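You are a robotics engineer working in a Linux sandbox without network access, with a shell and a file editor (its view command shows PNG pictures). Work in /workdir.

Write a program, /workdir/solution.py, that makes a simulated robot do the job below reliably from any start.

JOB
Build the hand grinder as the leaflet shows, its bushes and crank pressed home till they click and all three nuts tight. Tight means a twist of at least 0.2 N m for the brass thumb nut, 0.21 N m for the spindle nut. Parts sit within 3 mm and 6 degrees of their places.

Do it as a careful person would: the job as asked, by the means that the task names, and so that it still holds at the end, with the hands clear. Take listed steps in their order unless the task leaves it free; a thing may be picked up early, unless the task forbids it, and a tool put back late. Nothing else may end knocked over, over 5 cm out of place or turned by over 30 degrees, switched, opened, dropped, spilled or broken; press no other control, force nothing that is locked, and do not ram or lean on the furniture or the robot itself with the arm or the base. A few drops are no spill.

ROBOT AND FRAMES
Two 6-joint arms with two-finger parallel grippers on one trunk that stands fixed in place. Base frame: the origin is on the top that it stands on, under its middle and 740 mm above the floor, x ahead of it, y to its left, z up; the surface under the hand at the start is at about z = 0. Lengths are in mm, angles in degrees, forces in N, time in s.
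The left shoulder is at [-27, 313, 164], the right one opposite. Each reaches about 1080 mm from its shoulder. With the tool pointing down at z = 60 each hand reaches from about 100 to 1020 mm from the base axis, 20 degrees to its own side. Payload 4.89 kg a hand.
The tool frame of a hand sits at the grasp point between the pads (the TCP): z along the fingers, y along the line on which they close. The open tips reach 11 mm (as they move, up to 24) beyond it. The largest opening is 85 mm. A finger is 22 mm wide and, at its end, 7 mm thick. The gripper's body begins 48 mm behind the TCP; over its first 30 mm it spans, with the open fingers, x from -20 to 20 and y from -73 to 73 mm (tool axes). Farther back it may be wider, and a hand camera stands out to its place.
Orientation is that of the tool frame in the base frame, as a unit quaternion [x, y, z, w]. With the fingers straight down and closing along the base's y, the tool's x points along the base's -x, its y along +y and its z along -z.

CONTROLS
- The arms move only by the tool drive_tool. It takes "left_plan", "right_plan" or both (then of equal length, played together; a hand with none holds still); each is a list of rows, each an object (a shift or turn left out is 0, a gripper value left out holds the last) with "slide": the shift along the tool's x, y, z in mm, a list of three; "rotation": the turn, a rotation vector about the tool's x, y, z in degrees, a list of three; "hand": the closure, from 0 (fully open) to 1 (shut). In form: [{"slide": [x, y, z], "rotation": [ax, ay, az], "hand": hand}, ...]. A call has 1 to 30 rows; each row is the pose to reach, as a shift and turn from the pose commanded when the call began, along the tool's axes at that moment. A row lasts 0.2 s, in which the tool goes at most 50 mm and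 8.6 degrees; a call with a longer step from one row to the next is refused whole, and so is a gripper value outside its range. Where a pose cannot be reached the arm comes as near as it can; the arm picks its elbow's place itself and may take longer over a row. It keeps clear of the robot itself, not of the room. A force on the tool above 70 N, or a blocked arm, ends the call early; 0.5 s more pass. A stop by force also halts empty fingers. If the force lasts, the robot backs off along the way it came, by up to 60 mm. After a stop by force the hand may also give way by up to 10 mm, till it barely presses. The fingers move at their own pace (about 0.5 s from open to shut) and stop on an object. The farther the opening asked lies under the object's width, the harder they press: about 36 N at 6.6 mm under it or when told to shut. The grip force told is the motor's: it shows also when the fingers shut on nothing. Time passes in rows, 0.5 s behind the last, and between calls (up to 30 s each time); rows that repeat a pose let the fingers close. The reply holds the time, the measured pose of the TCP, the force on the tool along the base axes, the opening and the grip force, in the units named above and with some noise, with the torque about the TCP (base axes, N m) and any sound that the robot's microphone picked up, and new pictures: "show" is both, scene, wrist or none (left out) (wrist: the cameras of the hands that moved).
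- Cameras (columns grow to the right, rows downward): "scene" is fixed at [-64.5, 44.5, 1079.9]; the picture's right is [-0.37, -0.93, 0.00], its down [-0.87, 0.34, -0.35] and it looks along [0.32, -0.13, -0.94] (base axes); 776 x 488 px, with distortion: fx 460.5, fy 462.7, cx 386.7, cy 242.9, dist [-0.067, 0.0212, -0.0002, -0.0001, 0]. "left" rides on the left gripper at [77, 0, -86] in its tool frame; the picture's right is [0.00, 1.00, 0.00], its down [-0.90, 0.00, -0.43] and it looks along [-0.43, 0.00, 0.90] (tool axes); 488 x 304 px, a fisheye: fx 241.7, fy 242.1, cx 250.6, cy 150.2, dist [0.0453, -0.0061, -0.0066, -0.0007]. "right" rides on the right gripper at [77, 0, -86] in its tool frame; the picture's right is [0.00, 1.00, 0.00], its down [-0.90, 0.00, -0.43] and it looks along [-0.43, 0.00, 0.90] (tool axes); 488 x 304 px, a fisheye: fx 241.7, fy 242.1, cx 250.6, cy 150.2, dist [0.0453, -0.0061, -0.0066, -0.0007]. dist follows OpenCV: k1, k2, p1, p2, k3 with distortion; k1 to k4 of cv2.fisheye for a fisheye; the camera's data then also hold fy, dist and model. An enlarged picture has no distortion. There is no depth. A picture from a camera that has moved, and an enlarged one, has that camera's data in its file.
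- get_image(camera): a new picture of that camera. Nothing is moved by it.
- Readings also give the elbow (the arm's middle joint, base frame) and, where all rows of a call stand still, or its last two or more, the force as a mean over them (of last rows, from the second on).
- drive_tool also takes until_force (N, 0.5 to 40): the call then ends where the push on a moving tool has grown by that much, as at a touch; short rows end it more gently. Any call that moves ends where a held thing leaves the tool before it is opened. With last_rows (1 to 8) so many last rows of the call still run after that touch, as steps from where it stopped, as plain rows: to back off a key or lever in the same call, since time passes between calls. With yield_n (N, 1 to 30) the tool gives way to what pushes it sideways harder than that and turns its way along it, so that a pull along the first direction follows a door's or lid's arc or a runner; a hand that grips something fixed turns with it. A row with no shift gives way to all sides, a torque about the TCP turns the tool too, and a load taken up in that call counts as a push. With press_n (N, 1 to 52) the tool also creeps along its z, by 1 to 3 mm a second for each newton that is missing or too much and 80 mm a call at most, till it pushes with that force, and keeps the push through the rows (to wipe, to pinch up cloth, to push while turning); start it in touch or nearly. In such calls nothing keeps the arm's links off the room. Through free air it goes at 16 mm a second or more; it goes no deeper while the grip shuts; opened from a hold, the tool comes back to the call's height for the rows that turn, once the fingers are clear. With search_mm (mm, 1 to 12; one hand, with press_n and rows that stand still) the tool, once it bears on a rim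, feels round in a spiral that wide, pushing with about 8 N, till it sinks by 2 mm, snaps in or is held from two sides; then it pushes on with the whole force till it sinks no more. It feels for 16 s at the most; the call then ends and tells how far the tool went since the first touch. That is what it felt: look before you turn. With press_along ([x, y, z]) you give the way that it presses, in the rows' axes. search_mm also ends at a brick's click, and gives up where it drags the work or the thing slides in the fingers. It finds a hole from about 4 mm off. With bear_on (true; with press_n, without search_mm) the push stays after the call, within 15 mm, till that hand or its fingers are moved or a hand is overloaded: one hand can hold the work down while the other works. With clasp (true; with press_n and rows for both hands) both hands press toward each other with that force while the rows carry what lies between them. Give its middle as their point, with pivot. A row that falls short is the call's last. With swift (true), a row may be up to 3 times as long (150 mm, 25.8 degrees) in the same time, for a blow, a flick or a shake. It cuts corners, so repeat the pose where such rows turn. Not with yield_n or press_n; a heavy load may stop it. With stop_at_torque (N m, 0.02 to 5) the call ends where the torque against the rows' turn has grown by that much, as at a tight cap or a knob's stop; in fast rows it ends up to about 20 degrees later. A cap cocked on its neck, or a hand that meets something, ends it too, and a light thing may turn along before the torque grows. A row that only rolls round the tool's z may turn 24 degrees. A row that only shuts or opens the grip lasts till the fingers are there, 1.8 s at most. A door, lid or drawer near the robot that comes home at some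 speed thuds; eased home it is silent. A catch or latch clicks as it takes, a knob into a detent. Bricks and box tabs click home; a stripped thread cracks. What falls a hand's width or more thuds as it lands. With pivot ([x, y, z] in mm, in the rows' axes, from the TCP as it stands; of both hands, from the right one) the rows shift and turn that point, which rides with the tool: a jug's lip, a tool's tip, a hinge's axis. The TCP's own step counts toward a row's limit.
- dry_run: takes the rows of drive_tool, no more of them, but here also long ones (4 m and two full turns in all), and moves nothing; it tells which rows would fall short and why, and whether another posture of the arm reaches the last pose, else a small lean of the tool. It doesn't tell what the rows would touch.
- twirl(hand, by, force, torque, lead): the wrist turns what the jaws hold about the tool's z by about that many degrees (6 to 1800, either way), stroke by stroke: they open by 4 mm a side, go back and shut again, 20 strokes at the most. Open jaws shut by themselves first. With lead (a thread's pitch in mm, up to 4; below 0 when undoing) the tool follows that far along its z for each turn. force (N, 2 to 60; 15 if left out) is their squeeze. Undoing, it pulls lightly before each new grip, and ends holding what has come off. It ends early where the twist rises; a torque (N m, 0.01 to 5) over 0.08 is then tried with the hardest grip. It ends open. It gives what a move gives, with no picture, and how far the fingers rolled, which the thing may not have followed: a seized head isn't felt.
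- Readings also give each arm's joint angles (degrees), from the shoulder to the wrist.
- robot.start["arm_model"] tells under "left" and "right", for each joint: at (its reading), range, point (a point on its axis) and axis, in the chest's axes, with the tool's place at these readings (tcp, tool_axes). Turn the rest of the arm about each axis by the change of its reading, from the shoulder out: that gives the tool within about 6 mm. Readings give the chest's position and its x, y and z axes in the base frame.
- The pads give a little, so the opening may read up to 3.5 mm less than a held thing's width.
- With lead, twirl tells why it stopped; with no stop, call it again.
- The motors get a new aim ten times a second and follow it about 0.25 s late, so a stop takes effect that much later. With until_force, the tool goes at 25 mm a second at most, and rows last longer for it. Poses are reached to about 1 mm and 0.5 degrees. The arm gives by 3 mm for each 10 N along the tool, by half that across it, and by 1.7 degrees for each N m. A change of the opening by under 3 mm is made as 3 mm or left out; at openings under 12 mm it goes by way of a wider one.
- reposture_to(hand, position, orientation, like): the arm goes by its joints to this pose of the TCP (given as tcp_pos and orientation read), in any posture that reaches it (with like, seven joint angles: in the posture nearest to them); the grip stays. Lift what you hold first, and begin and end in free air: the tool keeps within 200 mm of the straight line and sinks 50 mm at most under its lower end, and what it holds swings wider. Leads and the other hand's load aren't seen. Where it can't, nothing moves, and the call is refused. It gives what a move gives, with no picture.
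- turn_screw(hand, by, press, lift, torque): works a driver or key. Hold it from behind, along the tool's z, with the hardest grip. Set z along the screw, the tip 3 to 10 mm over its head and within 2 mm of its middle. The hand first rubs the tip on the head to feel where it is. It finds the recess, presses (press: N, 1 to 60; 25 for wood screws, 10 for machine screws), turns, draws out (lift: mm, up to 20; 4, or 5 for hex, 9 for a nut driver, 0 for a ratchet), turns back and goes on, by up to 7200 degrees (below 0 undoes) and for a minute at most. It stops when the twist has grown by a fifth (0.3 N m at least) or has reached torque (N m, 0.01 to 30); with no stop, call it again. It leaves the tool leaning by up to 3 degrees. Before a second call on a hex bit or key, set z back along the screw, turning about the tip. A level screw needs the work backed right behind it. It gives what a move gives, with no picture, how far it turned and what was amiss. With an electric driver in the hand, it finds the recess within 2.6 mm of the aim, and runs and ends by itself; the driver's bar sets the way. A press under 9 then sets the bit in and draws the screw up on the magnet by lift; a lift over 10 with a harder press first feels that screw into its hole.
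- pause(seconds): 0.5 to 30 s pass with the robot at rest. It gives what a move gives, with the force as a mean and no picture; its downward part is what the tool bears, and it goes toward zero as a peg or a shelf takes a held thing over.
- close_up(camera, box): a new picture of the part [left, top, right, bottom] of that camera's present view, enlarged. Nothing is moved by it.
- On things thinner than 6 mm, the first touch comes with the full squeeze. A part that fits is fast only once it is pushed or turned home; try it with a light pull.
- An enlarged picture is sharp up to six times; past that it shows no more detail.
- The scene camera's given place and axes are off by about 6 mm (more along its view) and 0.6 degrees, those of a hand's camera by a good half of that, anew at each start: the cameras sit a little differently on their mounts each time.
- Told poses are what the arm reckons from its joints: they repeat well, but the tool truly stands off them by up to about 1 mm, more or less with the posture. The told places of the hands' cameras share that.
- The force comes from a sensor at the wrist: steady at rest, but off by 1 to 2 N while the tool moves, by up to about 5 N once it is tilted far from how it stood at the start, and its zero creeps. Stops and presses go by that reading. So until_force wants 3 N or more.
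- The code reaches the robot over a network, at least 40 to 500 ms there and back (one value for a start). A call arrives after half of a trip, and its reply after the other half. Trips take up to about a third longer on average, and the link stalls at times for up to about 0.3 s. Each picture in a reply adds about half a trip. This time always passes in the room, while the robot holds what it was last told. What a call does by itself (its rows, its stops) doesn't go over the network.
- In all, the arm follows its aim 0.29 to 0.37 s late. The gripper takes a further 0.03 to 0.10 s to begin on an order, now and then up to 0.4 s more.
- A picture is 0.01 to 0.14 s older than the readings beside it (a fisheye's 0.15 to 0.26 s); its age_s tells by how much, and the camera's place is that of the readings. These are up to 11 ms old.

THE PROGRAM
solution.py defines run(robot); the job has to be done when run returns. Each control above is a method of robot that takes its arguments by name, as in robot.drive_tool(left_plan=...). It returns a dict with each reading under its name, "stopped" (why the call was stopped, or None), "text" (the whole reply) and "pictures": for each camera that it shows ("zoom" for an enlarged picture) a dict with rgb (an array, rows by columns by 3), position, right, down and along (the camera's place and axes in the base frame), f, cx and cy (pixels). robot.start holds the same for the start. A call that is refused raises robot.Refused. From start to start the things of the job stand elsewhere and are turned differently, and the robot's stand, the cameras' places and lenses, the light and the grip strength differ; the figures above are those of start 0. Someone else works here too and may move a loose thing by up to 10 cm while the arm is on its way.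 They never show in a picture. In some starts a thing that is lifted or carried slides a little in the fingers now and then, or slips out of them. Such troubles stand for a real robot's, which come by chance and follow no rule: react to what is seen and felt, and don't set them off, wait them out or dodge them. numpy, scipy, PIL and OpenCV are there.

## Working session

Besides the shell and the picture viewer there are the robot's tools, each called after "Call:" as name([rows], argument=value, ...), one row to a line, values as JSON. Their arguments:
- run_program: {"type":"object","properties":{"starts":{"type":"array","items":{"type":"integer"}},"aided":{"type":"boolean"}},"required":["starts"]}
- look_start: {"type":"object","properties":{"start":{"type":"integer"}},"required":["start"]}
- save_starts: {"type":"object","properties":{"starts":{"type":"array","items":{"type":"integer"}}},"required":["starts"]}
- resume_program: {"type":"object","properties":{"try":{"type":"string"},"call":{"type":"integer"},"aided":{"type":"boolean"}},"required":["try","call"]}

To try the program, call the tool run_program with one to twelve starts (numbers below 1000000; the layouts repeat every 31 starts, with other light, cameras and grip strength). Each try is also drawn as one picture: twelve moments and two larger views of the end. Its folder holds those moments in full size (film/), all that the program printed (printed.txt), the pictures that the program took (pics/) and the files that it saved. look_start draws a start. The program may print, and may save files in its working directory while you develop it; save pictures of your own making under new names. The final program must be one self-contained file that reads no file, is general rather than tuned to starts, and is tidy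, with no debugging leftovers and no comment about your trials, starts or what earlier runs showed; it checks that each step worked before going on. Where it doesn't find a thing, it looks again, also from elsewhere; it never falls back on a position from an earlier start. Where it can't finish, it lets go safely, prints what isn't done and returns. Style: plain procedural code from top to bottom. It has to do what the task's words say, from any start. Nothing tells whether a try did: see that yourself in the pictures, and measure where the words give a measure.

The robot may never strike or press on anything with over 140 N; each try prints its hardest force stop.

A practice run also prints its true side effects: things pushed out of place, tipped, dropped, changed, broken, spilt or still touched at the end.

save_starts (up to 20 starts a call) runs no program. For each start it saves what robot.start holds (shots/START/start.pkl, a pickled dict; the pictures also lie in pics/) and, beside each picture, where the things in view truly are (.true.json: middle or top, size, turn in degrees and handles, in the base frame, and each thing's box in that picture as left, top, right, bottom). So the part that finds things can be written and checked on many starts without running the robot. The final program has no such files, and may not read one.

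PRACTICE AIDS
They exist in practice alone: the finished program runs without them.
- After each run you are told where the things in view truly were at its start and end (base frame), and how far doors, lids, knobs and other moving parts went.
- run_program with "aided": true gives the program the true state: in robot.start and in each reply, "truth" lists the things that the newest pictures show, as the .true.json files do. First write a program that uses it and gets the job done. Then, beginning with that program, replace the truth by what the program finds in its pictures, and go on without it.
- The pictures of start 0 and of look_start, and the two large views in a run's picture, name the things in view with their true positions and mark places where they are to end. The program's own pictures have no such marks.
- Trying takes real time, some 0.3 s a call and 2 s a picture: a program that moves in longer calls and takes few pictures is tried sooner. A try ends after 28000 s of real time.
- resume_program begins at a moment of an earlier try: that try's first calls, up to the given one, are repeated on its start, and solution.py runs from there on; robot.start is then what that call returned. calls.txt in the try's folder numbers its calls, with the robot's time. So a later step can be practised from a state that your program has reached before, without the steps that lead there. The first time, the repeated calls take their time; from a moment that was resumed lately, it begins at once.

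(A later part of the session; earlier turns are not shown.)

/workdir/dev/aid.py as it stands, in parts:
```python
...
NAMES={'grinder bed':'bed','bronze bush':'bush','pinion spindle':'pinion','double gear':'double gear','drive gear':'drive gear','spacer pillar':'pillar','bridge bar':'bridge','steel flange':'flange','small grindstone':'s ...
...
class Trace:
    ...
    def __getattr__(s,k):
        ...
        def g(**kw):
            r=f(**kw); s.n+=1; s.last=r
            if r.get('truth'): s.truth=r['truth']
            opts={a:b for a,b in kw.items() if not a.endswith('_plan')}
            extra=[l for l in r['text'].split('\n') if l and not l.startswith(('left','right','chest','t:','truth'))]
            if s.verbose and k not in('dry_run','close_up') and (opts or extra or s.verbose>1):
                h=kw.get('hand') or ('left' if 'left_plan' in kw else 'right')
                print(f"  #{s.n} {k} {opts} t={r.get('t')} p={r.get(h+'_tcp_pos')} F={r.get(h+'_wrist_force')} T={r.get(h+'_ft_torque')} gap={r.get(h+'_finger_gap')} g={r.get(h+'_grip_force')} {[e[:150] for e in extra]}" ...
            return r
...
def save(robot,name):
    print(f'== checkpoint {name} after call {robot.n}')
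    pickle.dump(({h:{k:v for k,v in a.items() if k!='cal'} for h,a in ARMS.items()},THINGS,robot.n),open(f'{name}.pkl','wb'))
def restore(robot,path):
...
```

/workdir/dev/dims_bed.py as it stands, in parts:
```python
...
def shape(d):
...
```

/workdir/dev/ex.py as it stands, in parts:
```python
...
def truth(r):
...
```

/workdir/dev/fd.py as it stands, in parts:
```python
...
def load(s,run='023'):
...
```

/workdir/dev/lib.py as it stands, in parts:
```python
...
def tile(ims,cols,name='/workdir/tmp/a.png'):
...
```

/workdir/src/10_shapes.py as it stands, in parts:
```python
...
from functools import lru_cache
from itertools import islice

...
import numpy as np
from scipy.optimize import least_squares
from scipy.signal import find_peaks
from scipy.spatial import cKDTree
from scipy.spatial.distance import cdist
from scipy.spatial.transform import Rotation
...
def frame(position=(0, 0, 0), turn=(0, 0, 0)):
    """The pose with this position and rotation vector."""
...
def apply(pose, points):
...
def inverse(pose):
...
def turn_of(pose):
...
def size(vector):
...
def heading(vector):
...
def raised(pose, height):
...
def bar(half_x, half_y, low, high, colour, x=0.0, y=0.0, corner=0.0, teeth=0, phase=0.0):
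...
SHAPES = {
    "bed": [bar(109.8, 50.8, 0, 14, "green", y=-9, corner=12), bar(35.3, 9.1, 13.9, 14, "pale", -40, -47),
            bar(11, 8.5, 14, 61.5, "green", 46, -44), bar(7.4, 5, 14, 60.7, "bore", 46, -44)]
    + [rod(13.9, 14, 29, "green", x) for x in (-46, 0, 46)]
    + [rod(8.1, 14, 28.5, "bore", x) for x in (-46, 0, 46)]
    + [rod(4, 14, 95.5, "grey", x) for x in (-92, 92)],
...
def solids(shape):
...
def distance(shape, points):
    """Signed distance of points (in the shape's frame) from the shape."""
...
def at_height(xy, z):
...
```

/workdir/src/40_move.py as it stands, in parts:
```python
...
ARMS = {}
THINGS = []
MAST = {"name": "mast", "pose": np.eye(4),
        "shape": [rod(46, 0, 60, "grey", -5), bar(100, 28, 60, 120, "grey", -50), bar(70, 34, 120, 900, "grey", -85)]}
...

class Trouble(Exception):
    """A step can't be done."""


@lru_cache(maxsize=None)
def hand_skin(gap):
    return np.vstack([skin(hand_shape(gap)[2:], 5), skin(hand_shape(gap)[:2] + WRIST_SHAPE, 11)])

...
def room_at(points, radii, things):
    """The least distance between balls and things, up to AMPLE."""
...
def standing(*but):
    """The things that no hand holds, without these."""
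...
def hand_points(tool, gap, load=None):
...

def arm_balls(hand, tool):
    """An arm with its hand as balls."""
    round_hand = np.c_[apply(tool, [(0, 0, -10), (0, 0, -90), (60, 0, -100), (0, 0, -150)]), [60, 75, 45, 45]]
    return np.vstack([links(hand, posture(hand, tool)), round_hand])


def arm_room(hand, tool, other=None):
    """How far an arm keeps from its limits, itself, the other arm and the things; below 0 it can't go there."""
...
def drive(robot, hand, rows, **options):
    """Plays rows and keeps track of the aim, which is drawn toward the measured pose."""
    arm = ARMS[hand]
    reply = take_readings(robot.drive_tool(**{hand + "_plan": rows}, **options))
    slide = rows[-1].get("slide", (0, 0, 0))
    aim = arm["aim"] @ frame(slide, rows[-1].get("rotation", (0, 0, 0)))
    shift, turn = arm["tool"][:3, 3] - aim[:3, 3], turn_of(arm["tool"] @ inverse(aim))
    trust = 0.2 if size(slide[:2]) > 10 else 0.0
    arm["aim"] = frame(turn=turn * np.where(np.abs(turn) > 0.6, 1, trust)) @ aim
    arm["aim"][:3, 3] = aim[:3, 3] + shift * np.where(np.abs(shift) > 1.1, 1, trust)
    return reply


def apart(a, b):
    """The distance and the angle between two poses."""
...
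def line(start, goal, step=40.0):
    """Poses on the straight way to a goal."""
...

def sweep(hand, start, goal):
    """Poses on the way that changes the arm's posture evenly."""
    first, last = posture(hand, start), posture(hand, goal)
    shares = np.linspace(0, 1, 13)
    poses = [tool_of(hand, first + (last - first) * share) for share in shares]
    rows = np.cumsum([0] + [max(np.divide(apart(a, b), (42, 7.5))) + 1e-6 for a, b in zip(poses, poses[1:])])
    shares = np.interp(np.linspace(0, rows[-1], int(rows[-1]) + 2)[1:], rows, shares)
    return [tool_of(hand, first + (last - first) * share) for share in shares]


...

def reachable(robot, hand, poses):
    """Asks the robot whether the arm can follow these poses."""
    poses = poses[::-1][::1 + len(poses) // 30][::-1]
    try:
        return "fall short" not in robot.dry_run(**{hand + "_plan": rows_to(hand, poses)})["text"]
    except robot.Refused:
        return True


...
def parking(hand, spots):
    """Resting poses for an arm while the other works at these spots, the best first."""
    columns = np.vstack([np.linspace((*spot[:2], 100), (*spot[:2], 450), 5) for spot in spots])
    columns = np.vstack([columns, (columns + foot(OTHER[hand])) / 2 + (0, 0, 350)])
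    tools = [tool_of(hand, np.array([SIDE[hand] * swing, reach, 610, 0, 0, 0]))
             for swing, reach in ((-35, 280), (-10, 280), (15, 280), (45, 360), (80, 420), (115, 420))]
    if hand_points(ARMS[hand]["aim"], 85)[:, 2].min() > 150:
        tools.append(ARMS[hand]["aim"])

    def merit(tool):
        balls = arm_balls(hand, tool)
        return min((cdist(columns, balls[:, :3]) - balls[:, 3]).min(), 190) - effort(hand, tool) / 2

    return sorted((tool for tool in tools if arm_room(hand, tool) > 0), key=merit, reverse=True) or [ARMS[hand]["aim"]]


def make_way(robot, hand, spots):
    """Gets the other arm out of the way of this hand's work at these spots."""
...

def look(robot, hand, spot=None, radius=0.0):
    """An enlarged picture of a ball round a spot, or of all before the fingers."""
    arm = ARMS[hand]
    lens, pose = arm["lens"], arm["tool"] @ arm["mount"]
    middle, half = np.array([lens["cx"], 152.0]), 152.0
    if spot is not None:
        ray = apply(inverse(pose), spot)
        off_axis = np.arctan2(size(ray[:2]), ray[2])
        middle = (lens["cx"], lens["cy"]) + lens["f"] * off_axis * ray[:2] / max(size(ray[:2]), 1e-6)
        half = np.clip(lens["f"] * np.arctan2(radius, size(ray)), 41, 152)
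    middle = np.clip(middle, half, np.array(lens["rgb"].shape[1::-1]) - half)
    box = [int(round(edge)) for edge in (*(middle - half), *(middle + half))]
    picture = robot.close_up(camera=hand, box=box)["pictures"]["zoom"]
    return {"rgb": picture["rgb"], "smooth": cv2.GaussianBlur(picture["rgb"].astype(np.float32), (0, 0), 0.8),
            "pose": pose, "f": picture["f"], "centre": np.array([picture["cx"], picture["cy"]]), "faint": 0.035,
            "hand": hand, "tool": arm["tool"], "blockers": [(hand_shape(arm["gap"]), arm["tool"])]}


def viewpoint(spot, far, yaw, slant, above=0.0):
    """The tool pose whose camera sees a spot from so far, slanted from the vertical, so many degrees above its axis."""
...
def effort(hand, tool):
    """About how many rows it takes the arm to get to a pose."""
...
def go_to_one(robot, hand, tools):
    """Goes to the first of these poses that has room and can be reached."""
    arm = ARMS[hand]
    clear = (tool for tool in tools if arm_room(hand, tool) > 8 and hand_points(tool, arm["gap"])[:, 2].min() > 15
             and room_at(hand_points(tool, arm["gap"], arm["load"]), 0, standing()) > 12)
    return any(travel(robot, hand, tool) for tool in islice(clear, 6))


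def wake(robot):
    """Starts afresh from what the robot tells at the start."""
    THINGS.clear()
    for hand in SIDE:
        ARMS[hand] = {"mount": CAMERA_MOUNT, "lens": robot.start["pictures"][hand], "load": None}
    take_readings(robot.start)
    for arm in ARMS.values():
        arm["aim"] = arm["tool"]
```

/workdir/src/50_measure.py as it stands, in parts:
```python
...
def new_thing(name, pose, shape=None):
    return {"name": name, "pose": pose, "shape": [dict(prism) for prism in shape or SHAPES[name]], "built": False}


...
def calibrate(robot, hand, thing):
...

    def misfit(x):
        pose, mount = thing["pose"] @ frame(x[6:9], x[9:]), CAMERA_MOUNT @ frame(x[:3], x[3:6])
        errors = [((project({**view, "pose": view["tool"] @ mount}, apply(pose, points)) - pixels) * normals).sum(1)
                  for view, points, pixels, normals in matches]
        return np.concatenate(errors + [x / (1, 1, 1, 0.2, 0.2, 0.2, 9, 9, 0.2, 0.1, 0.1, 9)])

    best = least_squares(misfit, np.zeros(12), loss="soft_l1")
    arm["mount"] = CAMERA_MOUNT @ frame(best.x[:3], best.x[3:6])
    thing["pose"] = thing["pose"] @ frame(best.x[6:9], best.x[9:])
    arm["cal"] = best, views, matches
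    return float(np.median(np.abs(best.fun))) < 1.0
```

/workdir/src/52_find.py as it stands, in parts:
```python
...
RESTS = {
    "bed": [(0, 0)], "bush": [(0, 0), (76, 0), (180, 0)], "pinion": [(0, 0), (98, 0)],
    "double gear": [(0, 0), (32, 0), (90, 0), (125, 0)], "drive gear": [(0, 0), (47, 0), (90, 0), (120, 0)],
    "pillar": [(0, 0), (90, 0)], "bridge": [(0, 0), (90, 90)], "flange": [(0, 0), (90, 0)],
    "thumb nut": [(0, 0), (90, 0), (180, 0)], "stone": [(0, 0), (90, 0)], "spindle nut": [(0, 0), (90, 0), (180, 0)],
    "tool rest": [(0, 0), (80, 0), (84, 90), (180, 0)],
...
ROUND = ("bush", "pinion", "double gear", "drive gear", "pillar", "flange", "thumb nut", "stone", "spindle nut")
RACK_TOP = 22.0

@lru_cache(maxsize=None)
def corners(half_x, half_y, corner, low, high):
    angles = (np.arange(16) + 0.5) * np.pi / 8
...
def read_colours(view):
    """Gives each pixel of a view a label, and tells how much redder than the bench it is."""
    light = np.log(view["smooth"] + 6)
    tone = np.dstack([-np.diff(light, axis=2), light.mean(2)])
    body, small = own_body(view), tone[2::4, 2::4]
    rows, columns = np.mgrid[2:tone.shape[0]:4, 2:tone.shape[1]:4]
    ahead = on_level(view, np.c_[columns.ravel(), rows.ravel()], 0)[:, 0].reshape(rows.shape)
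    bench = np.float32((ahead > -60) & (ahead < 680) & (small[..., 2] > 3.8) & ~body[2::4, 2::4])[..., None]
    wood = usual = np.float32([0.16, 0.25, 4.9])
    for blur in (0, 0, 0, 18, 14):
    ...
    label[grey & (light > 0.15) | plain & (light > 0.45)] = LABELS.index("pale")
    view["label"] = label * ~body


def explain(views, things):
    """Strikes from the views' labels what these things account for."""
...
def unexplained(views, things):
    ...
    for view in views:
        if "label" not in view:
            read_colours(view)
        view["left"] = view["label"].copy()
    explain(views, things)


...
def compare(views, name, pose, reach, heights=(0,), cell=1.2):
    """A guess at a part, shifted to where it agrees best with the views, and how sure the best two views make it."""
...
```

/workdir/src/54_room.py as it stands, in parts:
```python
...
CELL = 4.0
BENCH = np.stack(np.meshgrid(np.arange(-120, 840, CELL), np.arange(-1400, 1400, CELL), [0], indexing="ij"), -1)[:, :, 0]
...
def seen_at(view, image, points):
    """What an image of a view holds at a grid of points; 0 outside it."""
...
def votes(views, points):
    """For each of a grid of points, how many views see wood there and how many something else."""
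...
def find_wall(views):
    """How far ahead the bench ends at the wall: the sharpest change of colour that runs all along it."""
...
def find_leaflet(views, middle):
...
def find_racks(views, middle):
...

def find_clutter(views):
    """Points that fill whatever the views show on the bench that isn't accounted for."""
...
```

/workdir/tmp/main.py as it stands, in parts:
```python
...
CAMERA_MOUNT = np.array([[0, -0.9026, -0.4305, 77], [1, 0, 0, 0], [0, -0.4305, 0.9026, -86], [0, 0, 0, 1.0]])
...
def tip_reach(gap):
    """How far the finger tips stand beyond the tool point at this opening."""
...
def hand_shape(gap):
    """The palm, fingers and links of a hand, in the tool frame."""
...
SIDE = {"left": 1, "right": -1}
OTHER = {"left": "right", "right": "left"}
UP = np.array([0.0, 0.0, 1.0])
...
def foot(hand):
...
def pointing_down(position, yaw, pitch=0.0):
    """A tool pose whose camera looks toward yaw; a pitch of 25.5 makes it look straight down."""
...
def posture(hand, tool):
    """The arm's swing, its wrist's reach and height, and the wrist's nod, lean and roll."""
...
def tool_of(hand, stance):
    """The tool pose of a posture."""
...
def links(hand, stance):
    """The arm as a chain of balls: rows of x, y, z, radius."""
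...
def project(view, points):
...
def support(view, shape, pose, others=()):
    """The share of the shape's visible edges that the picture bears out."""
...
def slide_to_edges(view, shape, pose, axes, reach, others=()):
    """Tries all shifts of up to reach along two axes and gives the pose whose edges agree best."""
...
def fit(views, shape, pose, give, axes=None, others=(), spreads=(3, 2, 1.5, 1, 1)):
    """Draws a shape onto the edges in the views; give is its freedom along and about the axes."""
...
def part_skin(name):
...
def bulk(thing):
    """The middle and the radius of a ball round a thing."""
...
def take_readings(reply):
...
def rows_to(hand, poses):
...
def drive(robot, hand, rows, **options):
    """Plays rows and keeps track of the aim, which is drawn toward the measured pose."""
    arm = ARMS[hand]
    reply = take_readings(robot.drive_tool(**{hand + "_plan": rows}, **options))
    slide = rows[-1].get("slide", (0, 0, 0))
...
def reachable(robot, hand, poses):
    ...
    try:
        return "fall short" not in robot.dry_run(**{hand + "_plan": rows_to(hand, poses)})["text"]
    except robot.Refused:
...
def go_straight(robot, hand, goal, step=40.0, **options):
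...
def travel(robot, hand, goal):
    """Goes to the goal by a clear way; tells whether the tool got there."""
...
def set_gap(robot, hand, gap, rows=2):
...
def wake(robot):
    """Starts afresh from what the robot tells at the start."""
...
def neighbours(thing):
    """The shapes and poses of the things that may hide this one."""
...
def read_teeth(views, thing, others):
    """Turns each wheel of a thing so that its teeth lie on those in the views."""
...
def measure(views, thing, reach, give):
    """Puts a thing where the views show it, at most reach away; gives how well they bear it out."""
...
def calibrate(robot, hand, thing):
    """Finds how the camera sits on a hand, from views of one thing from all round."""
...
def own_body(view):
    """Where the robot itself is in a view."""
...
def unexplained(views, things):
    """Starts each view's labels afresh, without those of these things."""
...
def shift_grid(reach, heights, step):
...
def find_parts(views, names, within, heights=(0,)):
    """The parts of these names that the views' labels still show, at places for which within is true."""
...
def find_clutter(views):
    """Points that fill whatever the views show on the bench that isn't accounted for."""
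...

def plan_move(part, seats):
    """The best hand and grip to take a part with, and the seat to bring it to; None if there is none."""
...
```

```bash
cd /workdir; cat > tmp/q.py <<'E'
import sys; sys.path.insert(0,'/workdir/dev')
from fd import *
for s in (2,7):
    d=load(s); print(s,[(t['centre'],t['tilt']) for t in d['truth'] if 'pinion' in t['name']], [round(posture(v['hand'],v['tool'])[0]) for v in d['views']], [v['hand'][0] for v in d['views']])
print(d['views'][0]['rgb'].shape,d['views'][0]['f'],d['views'][0]['centre'],len(d['views']))
ims=[]
for s in (0,3,4,6):
    d=load(s); V=d['views']; F=pickle.load(open(f'tmp/F{s}.pkl','rb'))
    by=[t for t in d['truth'] if t['name']=='grinder bed'][0]['centre'][1]
    unexplained(V,F); t0=time.time(); P=find_clutter(V); print(s,time.time()-t0,len(P))
    H=np.zeros(BENCH[::2,::2].shape[:2]); 
    for p in P: H[int((p[0]+120)/8),int((p[1]+1400)/8)]=p[2]+30
    im=cv2.applyColorMap(np.uint8(np.clip(H,0,255)),cv2.COLORMAP_JET)*(H>0)[...,None]
    im=cv2.resize(im.astype(np.uint8),None,fx=3,fy=3,interpolation=0)
    for t in F: c=bulk(t)[0]; cv2.circle(im,(int((c[1]+1400)/8*3),int((c[0]+120)/8*3)),4,(255,255,255),1)
    ims.append(im[::-1,::-1][:,100:-100].copy())
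tile(ims,2)
E
python tmp/q.py; grep -h -i "heard\|stopped" runs/028_start8/printed.txt | cut -c1-250 | head -8
```

```text
2 [([214.0, -588.0, 56.0], 0)] [-29, -25, -88, -96, -21, -18, -13, -52, -57, -58, -68, -50, -57, -81, -96, -111] ['l', 'l', 'r', 'r', 'r', 'r', 'r', 'r', 'r', 'r', 'r', 'r', 'r', 'r', 'r', 'r']
7 [([222.0, 300.0, 56.0], 0), ([222.0, 299.0, 56.0], 1), ([223.0, 300.0, 56.0], 1)] [15, 19, 25, 25, 4, 10, 11, 32, 22, 34, 40, 47, 58, 8, 6, -2, 68, 50, 57] ['l', 'l', 'r', 'r', 'l', 'l', 'l', 'r', 'r', 'r', 'l', 'l', 'l', 'r', 'r', 'r', 'l', 'l', 'l']
(488, 488, 3) 292.7 [243.  239.9] 19
0 0.43916821479797363 14698
3 0.3859219551086426 6524
4 0.35474610328674316 6434
6 0.4494912624359131 9629
```

View /workdir/tmp/a.png

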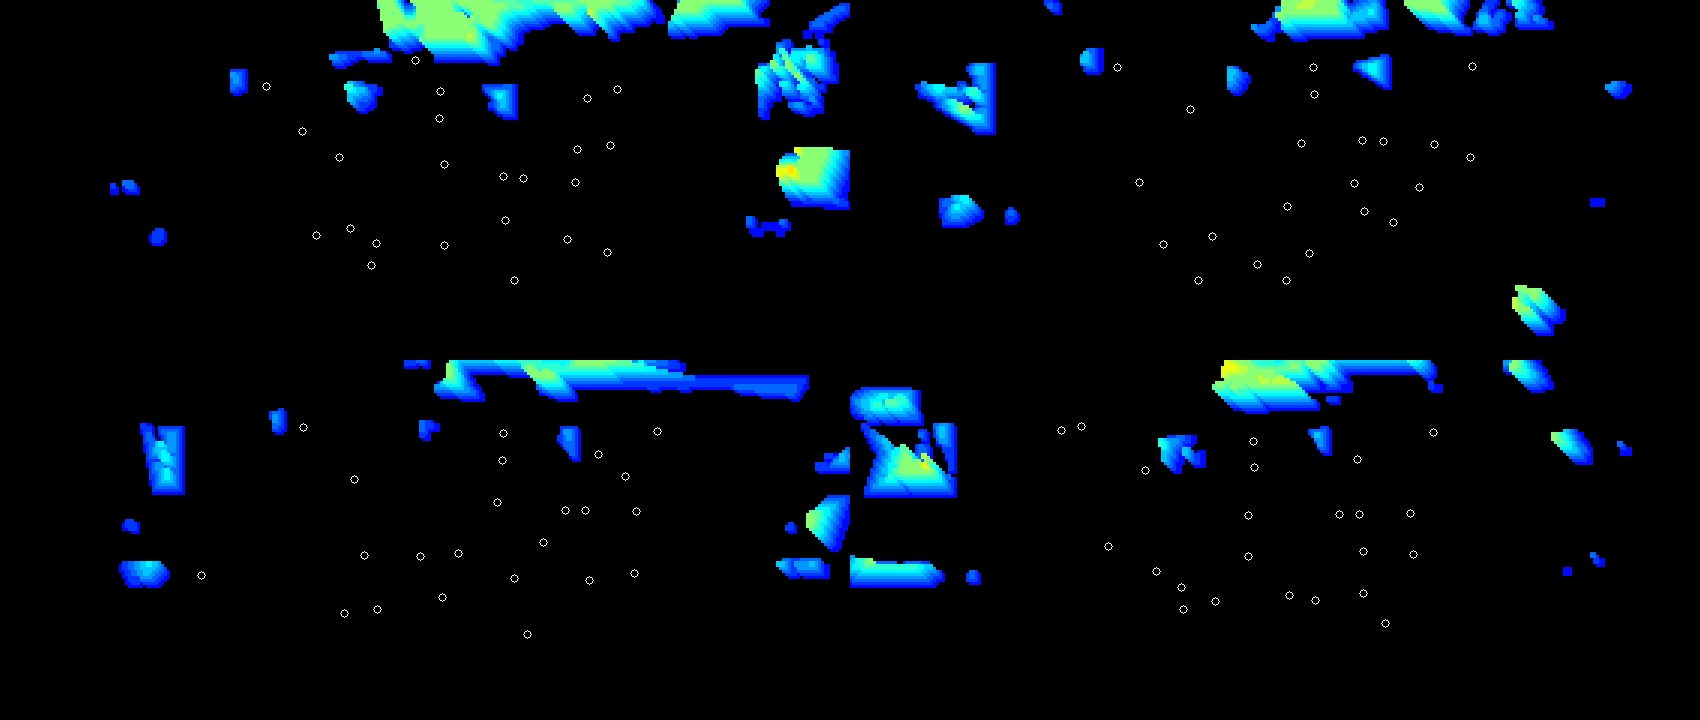

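```bash
cd /workdir; cp -r src tmp/src_v1; python - <<'E'
import re
p='src/40_move.py'; s=open(p).read()

s=s.replace('''class Trouble(Exception):
    """A step can't be done."""
''','''class Trouble(Exception):
    """A step can't be done."""


class Slipped(Exception):
    """A part has left the fingers."""
''')
s=s.replace('''def arm_balls(hand, tool):''','''def lowest(tool, gap, load=None):
    return hand_points(tool, gap, load)[:, 2].min()


def arm_balls(hand, tool):''')
s=s.replace('''    arm["aim"][:3, 3] = aim[:3, 3] + shift * np.where(np.abs(shift) > 1.1, 1, trust)
    return reply
''','''    arm["aim"][:3, 3] = aim[:3, 3] + shift * np.where(np.abs(shift) > 1.1, 1, trust)
    if arm["load"] and arm["gap"] < 3:
        raise Slipped
    return reply
''')
a=s.index('def sweep('); b=s.index('def reachable(')
s=s[:a]+'''def sweep(hand, start, goal, step):
    """Poses on the way that changes the arm's posture evenly."""
    first, last = posture(hand, start), posture(hand, goal)
    shares = np.linspace(0, 1, 13)
    poses = [tool_of(hand, first + (last - first) * share) for share in shares]
    rows = np.cumsum([0] + [max(np.divide(apart(a, b), (step, 7.3))) + 1e-6 for a, b in zip(poses, poses[1:])])
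    shares = np.interp(np.linspace(0, rows[-1], int(rows[-1]) + 2)[1:], rows, shares)
    return [tool_of(hand, first + (last - first) * share) for share in shares]


def route(hand, start, goal, gap, load=None):
    """A clear way to the goal, or None. A load is kept low, an empty hand above all that the bench may hold."""
    things, step = standing(), 26 if load else 44
    limit = min(arm_room(hand, start), arm_room(hand, goal), 0) - 1
    sagging = load and (load[0], inverse(start) @ raised(start, -8) @ load[1])

    def clear(tool, margin, *loads):
        return (all(room_at(hand_points(tool, gap, held), 0, things) >= margin for held in loads)
                and arm_room(hand, tool) >= limit)

    def lifted(poses):
        lows = np.array([lowest(tool, gap, load) for tool in poses])
        gone = np.cumsum([0] + [size(b[:2, 3] - a[:2, 3]) for a, b in zip(poses, poses[1:])])
        ramp = np.minimum(lows[0] + 0.8 * gone, lows[-1] + 0.8 * (gone[-1] - gone))
        heights = np.full(len(lows), 22.0) if load else np.maximum(lows, np.minimum(ramp, 135))
        heights[[0, -1]] = lows[[0, -1]]
        for k, tool in enumerate(poses):
            while not clear(raised(tool, heights[k] - lows[k]), 8, load, *[sagging] * bool(load)):
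                heights[k] += 8 + heights[k] / 12
                if heights[k] > 520:
                    return None
        heights = maximum_filter1d(heights, 3)
        poses = [raised(tool, rise) for tool, rise in zip(poses, heights - lows)]
        for end, above in ((start, poses[0]), (goal, poses[-1])):
            margin = min(room_at(hand_points(end, gap), 0, things), 8) - 1.5
            if not all(clear(tool, margin, None) for tool in line(end, above, 12)):
                return None
        if min(arm_room(hand, tool) for tool in poses) >= limit:
            return (heights + 30).sum(), [start] + poses + [goal]

    ways, aside = [], np.cross(UP, goal[:3, 3] - start[:3, 3])
    for bend in (0, 80, -80, 170, -170):
        middle = frame(bend * aside / max(size(aside), 200)) @ tool_of(hand, (posture(hand, start) + posture(hand, goal)) / 2)
        way = lifted([start] + sweep(hand, start, middle, step) + sweep(hand, middle, goal, step))
        ways += [way] * bool(way)
        if ways and (not load or size(aside) < 120):
            break
    poses = min(ways, key=lambda way: way[0])[1] if ways else []
    return [tool for a, b in zip(poses, poses[1:]) if sum(apart(a, b)) > 0.01 for tool in line(a, b, step + 3)] or poses[-1:] or None


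'''+s[b:]
s=s.replace('''    if hand_points(ARMS[hand]["aim"], 85)[:, 2].min() > 150:''','''    if lowest(ARMS[hand]["aim"], 85) > 150:''')
s=s.replace('''            "hand": hand, "tool": arm["tool"], "blockers": [(hand_shape(arm["gap"]), arm["tool"])]}
''','''            "hand": hand, "tool": arm["tool"], "blockers": [(hand_shape(arm["gap"]), arm["tool"])],
            "balls": body(hand, arm["tool"], ARMS[OTHER[hand]]["tool"]), "slack": arm["slack"]}
''')
s=s.replace('''def look(robot, hand''','''def body(hand, tool, other):
    """The robot as the balls that may block a hand's view."""
    mast = [(-5, 0, 20, 50)] + [(-60, 0, z, 70) for z in range(80, 700, 70)]
    return np.vstack([links(hand, posture(hand, tool))[:-6], arm_balls(OTHER[hand], other), mast])


def look(robot, hand''')
s=s.replace('''arm_room(hand, tool) > 8 and hand_points(tool, arm["gap"])[:, 2].min() > 15''','''arm_room(hand, tool) > 8 and lowest(tool, arm["gap"], arm["load"]) > 15''')
s=s.replace('''"load": None}''','''"load": None, "slack": 4.0}''')
open(p,'w').write(s)

p='src/10_shapes.py'; s=open(p).read()
s=s.replace('from scipy.optimize','from scipy.ndimage import maximum_filter1d\nfrom scipy.optimize').replace('from scipy.spatial import cKDTree\n','')
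open(p,'w').write(s)

p='src/50_measure.py'; s=open(p).read()
a=s.index('    def misfit(x):')
s=s[:a]+'''    def misfit(x):
        pose, mount = frame((*x[6:8], 0)) @ thing["pose"] @ frame(turn=(0, 0, x[8])), CAMERA_MOUNT @ frame(x[:3], x[3:6])
        errors = [((project({**view, "pose": view["tool"] @ mount}, apply(pose, points)) - pixels) * normals).sum(1)
                  for view, points, pixels, normals in matches]
        return np.concatenate(errors + [x / (1.5, 1.5, 2.5, 0.2, 0.2, 0.2, 9, 9, 9)])

    best = least_squares(misfit, np.zeros(9), loss="soft_l1")
    if np.median(np.abs(best.fun)) > 1.0:
        return False
    arm.update(mount=CAMERA_MOUNT @ frame(best.x[:3], best.x[3:6]), slack=1.5)
    thing["pose"] = frame((*best.x[6:8], 0)) @ thing["pose"] @ frame(turn=(0, 0, best.x[8]))
    return True
'''
s=s.replace('''"shape": [dict(prism) for prism in shape or SHAPES[name]], "built": False}''','''"shape": [dict(prism) for prism in shape or SHAPES[name]]}''')
open(p,'w').write(s)

p='src/54_room.py'; s=open(p).read()
a=s.index('def find_clutter(')
s=s[:a]+'''def find_clutter(views, within):
    """Boxes round whatever the views show on the bench that isn't accounted for."""
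    grid = BENCH[::2, ::2]
    heights, filled = np.zeros(grid.shape[:2]), within(grid)
    for z in range(4, 280, 12):
        wood, other = votes(views, grid + (0, 0, z))
        filled = filled & (other > 3 * wood) & (other > (z > 100))
        filled = cv2.morphologyEx(np.uint8(filled), cv2.MORPH_OPEN, np.ones((2, 2) if z > 4 else (3, 3))) > 0
        heights[filled] = z + 10
    count, labels = cv2.connectedComponents(np.uint8(heights > 0))
    boxes = []
    for patch in (labels == k for k in range(1, count)):
        middle, sides, yaw = cv2.minAreaRect(np.float32(grid[patch][:, :2] - CELL))
        box = bar(*np.divide(sides, 2) + 2 * CELL, 0, np.percentile(heights[patch], 85), "grey", corner=min(sides) / 4)
        boxes.append(new_thing("clutter", frame((*middle, 0), (0, 0, yaw)), [box]))
    return boxes
'''
open(p,'w').write(s)
E
cat > src/56_watch.py <<'E'


# ------------------------------------------------------------------ keeping track of the bench

REACH_OF_JOB = 680.0  # the parts lie at most this far to either side of the bed


def named(name):
    return [thing for thing in THINGS if thing["name"] == name]


def forget(thing):
    THINGS[:] = [other for other in THINGS if other is not thing]


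def is_calibrated(hand):
    return ARMS[hand]["slack"] < 2


def open_bench(points):
    """Which points lie over the part of the bench where things of the job may be."""
    flat = np.reshape(points, (-1, 3)) * (1, 1, 0)
    free = (flat[:, 0] > -40) & (np.abs(flat[:, 1]) < 1300) & (distance(MAST["shape"], flat + 10 * UP) > 15)
    for hand in SIDE:
        free &= np.linalg.norm(flat - foot(hand), axis=1) > 75
    for wall in named("wall"):
        free &= flat[:, 0] < wall["pose"][0, 3] - 12
    for bed in named("bed"):
        free &= np.abs(flat[:, 1] - bed["pose"][1, 3]) < REACH_OF_JOB
    for leaf in named("leaflet"):
        free &= np.all([distance(leaf["shape"], apply(inverse(leaf["pose"]), flat + z * UP)) > 8
                        for z in range(0, 270, 30)], axis=0)
    return free.reshape(np.shape(points)[:-1])


def bench_points(middle, radius, step):
    points = shift_grid(radius, (10,), step) + (*middle[:2], 0)
    return points[open_bench(points) & (points[:, 0] < 730)]


def would_see(hand, tool, other, points, far):
    """Which points a hand's camera would see from a pose."""
    camera, balls = tool @ CAMERA_MOUNT, body(hand, tool, other)
    x, y, z = apply(inverse(camera), points).T
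    seen = (np.abs(x) < 0.7 * z) & (y > -0.7 * z) & (y < 0.08 * z) & (z < 1.5 * far)
    rays, middles = points[seen] - camera[:3, 3], balls[:, :3] - camera[:3, 3]
    lengths = np.linalg.norm(rays, axis=1)
    along = np.clip(middles @ rays.T / lengths, 0, lengths)
    gaps = (middles ** 2).sum(1)[:, None] - 2 * along * (middles @ rays.T) / lengths + along ** 2
    seen[seen] = (gaps > (balls[:, 3:] + 15) ** 2).all(0)
    return seen


def watch(robot, points, far, hands=tuple(SIDE), swing=360, least=1):
    """Views that show each of the points from two sides, for as long as one adds so many points at least."""
    views, owed, untried = [], np.full(len(points), 2), np.full(len(points), 2)
    near = cdist(points, points) < far / 3
    while (wanted := (owed > 0) & (untried > 0) & (near @ (owed > 0) >= least)).any():
        away = cdist(points, [ARMS[hand]["aim"][:3, 3] for hand in hands]).min(1)
        k = (wanted * (near @ owed) / (away + far)).argmax()
        spot = points[near[k] & wanted].mean(0)
        untried[near[k]] -= 1
        for hand in sorted(hands, key=lambda hand: size(spot - foot(hand)) + effort_to_turn(hand, spot)):
            other = parking(OTHER[hand], [spot])[0] if swing > 90 else ARMS[OTHER[hand]]["aim"]
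            options = []
            for tool in (viewpoint(spot, far * more, yaw, slant, 14) for more in (1, 1.35)
                         for yaw in range(0, 360, 30) for slant in (-30, -15, 15, 30, 45)):
                eye = (tool @ CAMERA_MOUNT)[:3, 3]
                fresh = np.all([~view["shown"] | (size(view["pose"][:3, 3] - eye) > 0.55 * far) for view in views] + [owed > 0], axis=0)
                if abs(posture(hand, tool)[0] - posture(hand, ARMS[hand]["aim"])[0]) < swing:
                    gained = would_see(hand, tool, other, points, far) & fresh
                    if gained[near[k]].sum() >= 0.5 * (near[k] & wanted).sum():
                        options.append((gained.sum() / (effort(hand, tool) + size(eye - spot) / far * 30), tool))
            options = [tool for _, tool in sorted(options, key=lambda option: -option[0]) if arm_room(hand, tool, other) > 8]
            if options and swing > 90:
                make_way(robot, hand, [spot])
            if go_to_one(robot, hand, options):
                radius = np.linalg.norm(points - spot, axis=1).max() + 30
                view = look(robot, hand, *(spot, radius) * bool(radius < 0.55 * far))
                view["shown"] = seen_at(view, np.uint8(~own_body(view)), points[None])[0] > 0
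                owed = np.maximum(owed - (view["shown"] & (np.linalg.norm(points - view["pose"][:3, 3], axis=1) < 1.7 * far)), 0)
                views.append(view)
                break
    return views


def effort_to_turn(hand, spot):
    return size(ARMS[hand]["aim"][:2, 3] - spot[:2]) / 2 + 200 * (not is_calibrated(hand))


def take_stock(views, within, heights=(0,)):
    """Puts down anew what stands where within is true, as far as the views show it."""
    def shown(thing):
        middle = bulk(thing)[0]
        return within(middle) and any(seen_at(view, view["label"], middle[None, None]) for view in views)

    unexplained(views, [])
    for thing in [thing for thing in standing() if thing["name"] in (*PARTS, "clutter") and shown(thing)]:
        forget(thing)
    unexplained(views, THINGS)
    THINGS.extend(find_parts(views, [name for name in PARTS if NEEDED[name]], lambda at: within(at) and open_bench(at), heights))
    THINGS.extend(find_clutter(views, lambda at: within(at) & open_bench(at * (1, 0, 1) + (0, bed_y(), 0))))


def bed_y():
    return named("bed")[0]["pose"][1, 3]


def survey(robot):
    """Looks the whole bench over, finds what stands on it and calibrates the cameras on the bed."""
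    unknown = new_thing("unknown", frame(), [bar(300, 2000, 0, 275, "wood", 630), bar(99, 2000, 0, 1500, "wood", 745)])
    THINGS.append(unknown)
    views = [look(robot, hand) for hand in SIDE]
    for hand in SIDE:
        views += watch(robot, bench_points(foot(hand), 240, 40), 460, [hand], swing=10, least=8)
    unexplained(views, [])
    THINGS.extend(find_parts(views, ["pinion"], lambda at: min(size(at - foot(hand)) for hand in SIDE) < 280))
E
```

```text
(no output)
```

```bash
cd /workdir; cat > src/56_watch.py <<'E'


# ------------------------------------------------------------------ keeping track of the bench

SPREAD = 680.0  # the parts of the job lie no farther than this to either side of the bed


def named(name):
    return [thing for thing in THINGS if thing["name"] == name]


def forget(thing):
    THINGS[:] = [other for other in THINGS if other is not thing]


def is_calibrated(hand):
    return ARMS[hand]["slack"] < 2


def open_bench(points, spread=SPREAD):
    """Which points lie over the open bench, within this spread of the bed."""
    flat = np.reshape(points, (-1, 3)) * (1, 1, 0)
    free = (flat[:, 0] > -40) & (distance(MAST["shape"], flat + 10 * UP) > 15)
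    for hand in SIDE:
        free &= np.linalg.norm(flat - foot(hand), axis=1) > 75
    for wall in named("wall"):
        free &= flat[:, 0] < wall["pose"][0, 3] - 12
    for bed in named("bed"):
        free &= np.abs(flat[:, 1] - bed["pose"][1, 3]) < spread
    for leaf in named("leaflet"):
        for z in range(0, 270, 30):
            free &= distance(leaf["shape"], apply(inverse(leaf["pose"]), flat + z * UP)) > 8
    return free.reshape(np.shape(points)[:-1])


def bench_points(middle, radius, step):
    points = shift_grid(radius, (10,), step) + (*middle[:2], 0)
    return points[open_bench(points) & (points[:, 0] < 730)]


def would_see(hand, tool, other, points, far):
    """Which points a hand's camera would see from a pose."""
    camera, balls = tool @ CAMERA_MOUNT, body(hand, tool, other)
    x, y, z = apply(inverse(camera), points).T
    seen = (np.abs(x) < 0.7 * z) & (y > -0.7 * z) & (y < 0.08 * z) & (z < 1.5 * far)
    rays, middles = points[seen] - camera[:3, 3], balls[:, :3] - camera[:3, 3]
    lengths = np.linalg.norm(rays, axis=1)
    ahead = middles @ rays.T / lengths
    aside = (middles ** 2).sum(1)[:, None] - ahead ** 2 + (ahead - np.clip(ahead, 0, lengths)) ** 2
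    seen[seen] = (aside > (balls[:, 3:] + 15) ** 2).all(0)
    return seen


def shows(view, points, far=np.inf):
    """Which points a view shows from no more than about this far."""
    near = np.linalg.norm(points - view["pose"][:3, 3], axis=1) < 1.7 * far
    return near & (seen_at(view, view["label"], points[None])[0] > 0)


def watch(robot, points, far, views=(), least=1, fixed=None):
    """More views, till each point is shown from two sides or no view adds so many points at least.

    With fixed, only that hand looks, and its arm doesn't swing.
    """
    views, tries = list(views), np.full(len(points), 3)
    near, hands = cdist(points, points) < far / 3, [fixed] if fixed else list(SIDE)
    while True:
        shown = [(view["pose"][:3, 3], shows(view, points, far)) for view in views]
        owed = sum((seen for _, seen in shown), np.zeros(len(points))) < 2
        wanted = owed & (tries > 0)
        counts = wanted * near[:, wanted].sum(1)
        if not (counts >= least).any():
            return views
        away = cdist(points, [ARMS[hand]["aim"][:3, 3] for hand in hands]).min(1)
        group = near[(counts * (counts >= least) / (away + far)).argmax()] & wanted
        spot, tries = points[group].mean(0), tries - group
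        for hand in sorted(hands, key=lambda hand: size(spot - foot(hand)) + 300 * (not is_calibrated(hand))):
            other = ARMS[OTHER[hand]]["aim"] if fixed else parking(OTHER[hand], [spot])[0]
            options = []
            for more, yaw, slant in product((1, 1.35), range(0, 360, 30), (-30, -15, 15, 30, 45)):
                tool = viewpoint(spot, far * more, yaw, slant, 14)
                if fixed and abs(posture(hand, tool)[0] - posture(hand, robot_start(robot, hand))[0]) > 10:
                    continue
                gained = owed & would_see(hand, tool, other, points, far)
                for eye, seen in shown:
                    gained &= ~seen | (size(eye - (tool @ CAMERA_MOUNT)[:3, 3]) > 0.55 * far * more)
                if gained[group].mean() > 0.5:
                    options.append((gained.sum() / (effort(hand, tool) + 30 * more), tool))
            options.sort(key=lambda option: -option[0])
            if options and not fixed:
                make_way(robot, hand, [spot])
            if go_to_one(robot, hand, [tool for _, tool in options]):
                middle = points.mean(0)
                radius = np.linalg.norm(points - middle, axis=1).max() + 30
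                views.append(read_colours(look(robot, hand, middle if radius < 0.6 * far else None, radius)))
                break
        else:
            tries[group] = 0


def take_stock(views, middle, radius):
    """Brings the list of things up to what the views show round a spot; gives the parts that are new."""
    def within(points):
        return np.linalg.norm((points - middle)[..., :2], axis=-1) < radius

    unexplained(views, [])
    for thing in standing():
        centre = bulk(thing)[0]
        if thing["name"] in SEATS and within(centre) and any(shows(view, centre[None]) for view in views):
            if compare(views, thing["name"], thing["pose"], 4)["sure"] < 0.3:
                forget(thing)
    unexplained(views, [thing for thing in THINGS if thing["name"] != "clutter"])
    parts = find_parts(views, list(dict.fromkeys(name for name, _ in TO_DO)), lambda at: within(at) and open_bench(at))
    for box in named("clutter"):
        wood, other = votes(views, (box["pose"][:3, 3] + 5 * UP)[None, None])
        if wood > 1 + other or any(size((bulk(box)[0] - bulk(part)[0])[:2]) < 20 for part in parts):
            forget(box)
    explain(views, named("clutter"))
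    THINGS.extend(parts + find_clutter(views, lambda at: within(at) & open_bench(at, 1200)))
    return parts


def restock(robot, middle, radius):
    """Looks at the bench round a spot again; gives the parts that are new."""
    far = min(220 + radius / 2, 380)
    views = watch(robot, bench_points(middle, radius, far / 10), far, least=2)
    return take_stock(views, middle, radius + 20) if views else []


def find_bed(views):
    """The bed as the views show it, or None."""
    unexplained(views, named("leaflet"))
    beds = [thing for thing in find_parts(views, ["bed", "bridge"], lambda at: 0 < at[0] < 650) if thing["name"] == "bed"]
    return max(beds, key=lambda bed: bed["sure"], default=None)


def survey(robot):
    """Looks the whole bench over, calibrates the cameras on the bed and finds all that stands there."""
    unknown = new_thing("unknown", frame(), [bar(300, 2000, 0, 275, "wood", 630), bar(99, 2000, 0, 1500, "wood", 745)])
    THINGS.append(unknown)
    views = [read_colours(look(robot, hand)) for hand in SIDE]
    for hand in SIDE:
        views = watch(robot, bench_points(foot(hand), 240, 40), 460, views, 12, fixed=hand)
    unexplained(views, [])
    THINGS.extend(find_parts(views, ["pinion"], lambda at: min(size(at - foot(hand)) for hand in SIDE) < 280))
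    for radius in (600, 1100):
        views = watch(robot, bench_points((250, 0), radius, 50), 460, views, 8)
        bed = find_bed(views)
        if bed and bed["sure"] > 0.6:
            break
    if not bed:
        raise Trouble("the bed isn't found")
    THINGS.append(bed)
    middle = bed["pose"][:3, 3]
    views = watch(robot, bench_points(middle, 900, 50), 460, views, 4)
    unexplained(views, [])
    forget(unknown)
    THINGS.append(new_thing("wall", frame((find_wall(views), 0, 0)), [bar(100, 2000, 0, 1500, "paper", 58)]))
    THINGS.extend(find_leaflet(views, middle[1]))
    THINGS.extend(find_racks(views, middle[1]))
    take_stock(views, middle, 1300)
    for hand in sorted(SIDE, key=lambda hand: size(middle - foot(hand))):
        if size(middle - foot(hand)) < 850:
            make_way(robot, hand, [middle])
            calibrate(robot, hand, bed)
    return views


def confirm(views, part):
    """Fits a part's edges to close views; tells whether they bear it out."""
    level = abs(part["pose"][2, 2]) > 0.999
    settled = level and min(abs(apply(part["pose"], part_skin(part["name"]))[:, 2].min() - z) for z in (0, RACK_TOP)) < 0.5
    give = (4, 4, 0.2, 0.01, 0.01, 0.01 if part["name"] in ROUND else 4) if settled else (4, 4, 4, 4, 4, 4)
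    unexplained(views, [thing for thing in THINGS if thing is not part and thing["name"] != "clutter"])
    part["pose"] = compare(views, part["name"], part["pose"], 12)["pose"]
    edges_seen = measure(views, part, 2, give)
    part["sure"] = compare(views, part["name"], part["pose"], 2)["sure"]
    return edges_seen > 0.45 and part["sure"] > 0.5


def inspect(robot, part):
    """Looks closely at what is taken for a part; gives the part that really is there, or None."""
    middle, radius = bulk(part)
    views = watch(robot, apply(part["pose"], part_skin(part["name"])[::17]), 160 + radius, least=3)
    if not views:
        part["name"] = "clutter"
        return None
    if confirm(views, part):
        return part
    forget(part)
    found = None
    for other in take_stock(views, middle, radius + 15):
        if confirm(views, other):
            found = other if other["name"] == part["name"] else found
        else:
            other["name"] = "clutter"
    if not any(size((bulk(thing)[0] - middle)[:2]) < 25 for thing in THINGS):
        restock(robot, middle, 130)
    return found


def fetch(robot, name):
    """A loose part of this name, closely measured: one that is surely seen, and the nearest to the bed."""
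    middle = named("bed")[0]["pose"][:3, 3]
    for last in (False, False, True):
        for _ in range(5):
            parts = sorted(named(name), key=lambda part: size(bulk(part)[0] - middle) + 3000 * max(0.7 - part["sure"], 0))
            part = parts and inspect(robot, parts[0])
            if part:
                return part
        if not last:
            restock(robot, middle, 900)
    raise Trouble(f"no {name} is found")
E
cat > src/60_grasp.py <<'E'


# ------------------------------------------------------------------ planning grips
# A hold is a stretch of a part that the pads may close on, at a place along the part's x. Its floor is
# how low the fingers may come. Its turns are those of the hand; a round hold has none.


def hold(floor, low, high, width, cost=0.0, x=0.0, turns=()):
    return {"floor": floor, "low": low, "high": high, "width": width, "cost": cost, "x": x, "turns": turns}


HOLDS = {
    "bush": [hold(14.8, 14.4, 22, 22.6)],
    "pinion": [hold(63, 62, 110, 8), hold(31, 29.5, 49.6, 20, 5)],
    "double gear": [hold(50, 49.6, 66.5, 14), hold(29, 28, 42, 30, 40)],
    "drive gear": [hold(51, 49.6, 77, 14)],
    "pillar": [hold(30, 0, 56, 18), hold(18, 0, 56, 18, 5)],
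    "bridge": [hold(1.2, 0, 9.8, 32, turns=(0, 180))],
    "flange": [hold(1.2, 0.5, 7.5, 34)],
    "thumb nut": [hold(4, 3.4, 14, 26.6)],
    "stone": [hold(4, 0.5, 15.6, 56)],
    "tool rest": [hold(72, 75.2, 83.8, 40, turns=(90, 270)), hold(72, 75.2, 83.8, 24, 10, turns=(0, 180)),
                  hold(50, 0, 75, 9, 20, turns=(0, 180)), hold(50, 0, 75, 14, 20, turns=(90, 270))],
    "crank": [hold(6, 0, 20.8, 22, turns=(0, 180)), hold(34, 32, 50, 18, 20, x=40)],
    "spindle nut": [hold(3.5, 3.4, 15, 30.6)],
}
REVERSIBLE = ("pillar", "flange", "stone", "bridge")
PITCHES = (0, 12, 25, 38, 50, 62, 76, 90, 118, 130, 142, 180)


def top_of(name):
    return max(prism["high"] for prism in SHAPES[name])


def upside_down(name):
    return frame((0, 0, top_of(name)), (180, 0, 0))


def grip_pose(floor, width, pitch, beyond=11.0):
    """The tool's pose on an upright axis, with the finger tips down to the floor and so far beyond the axis."""
    side = np.sign(pitch) * (11 * np.cos(np.radians(pitch)) - beyond)
    return (pointing_down((side, 0, floor + 11 * abs(np.sin(np.radians(pitch)))), 0, pitch)
            @ frame((0, 0, -tip_reach(width))))


def backed(tool, far):
    return tool @ frame((0, 0, -far))


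def spun(grip, turn):
    """The tool's pose in the part's frame, for a grip at this turn about its hold."""
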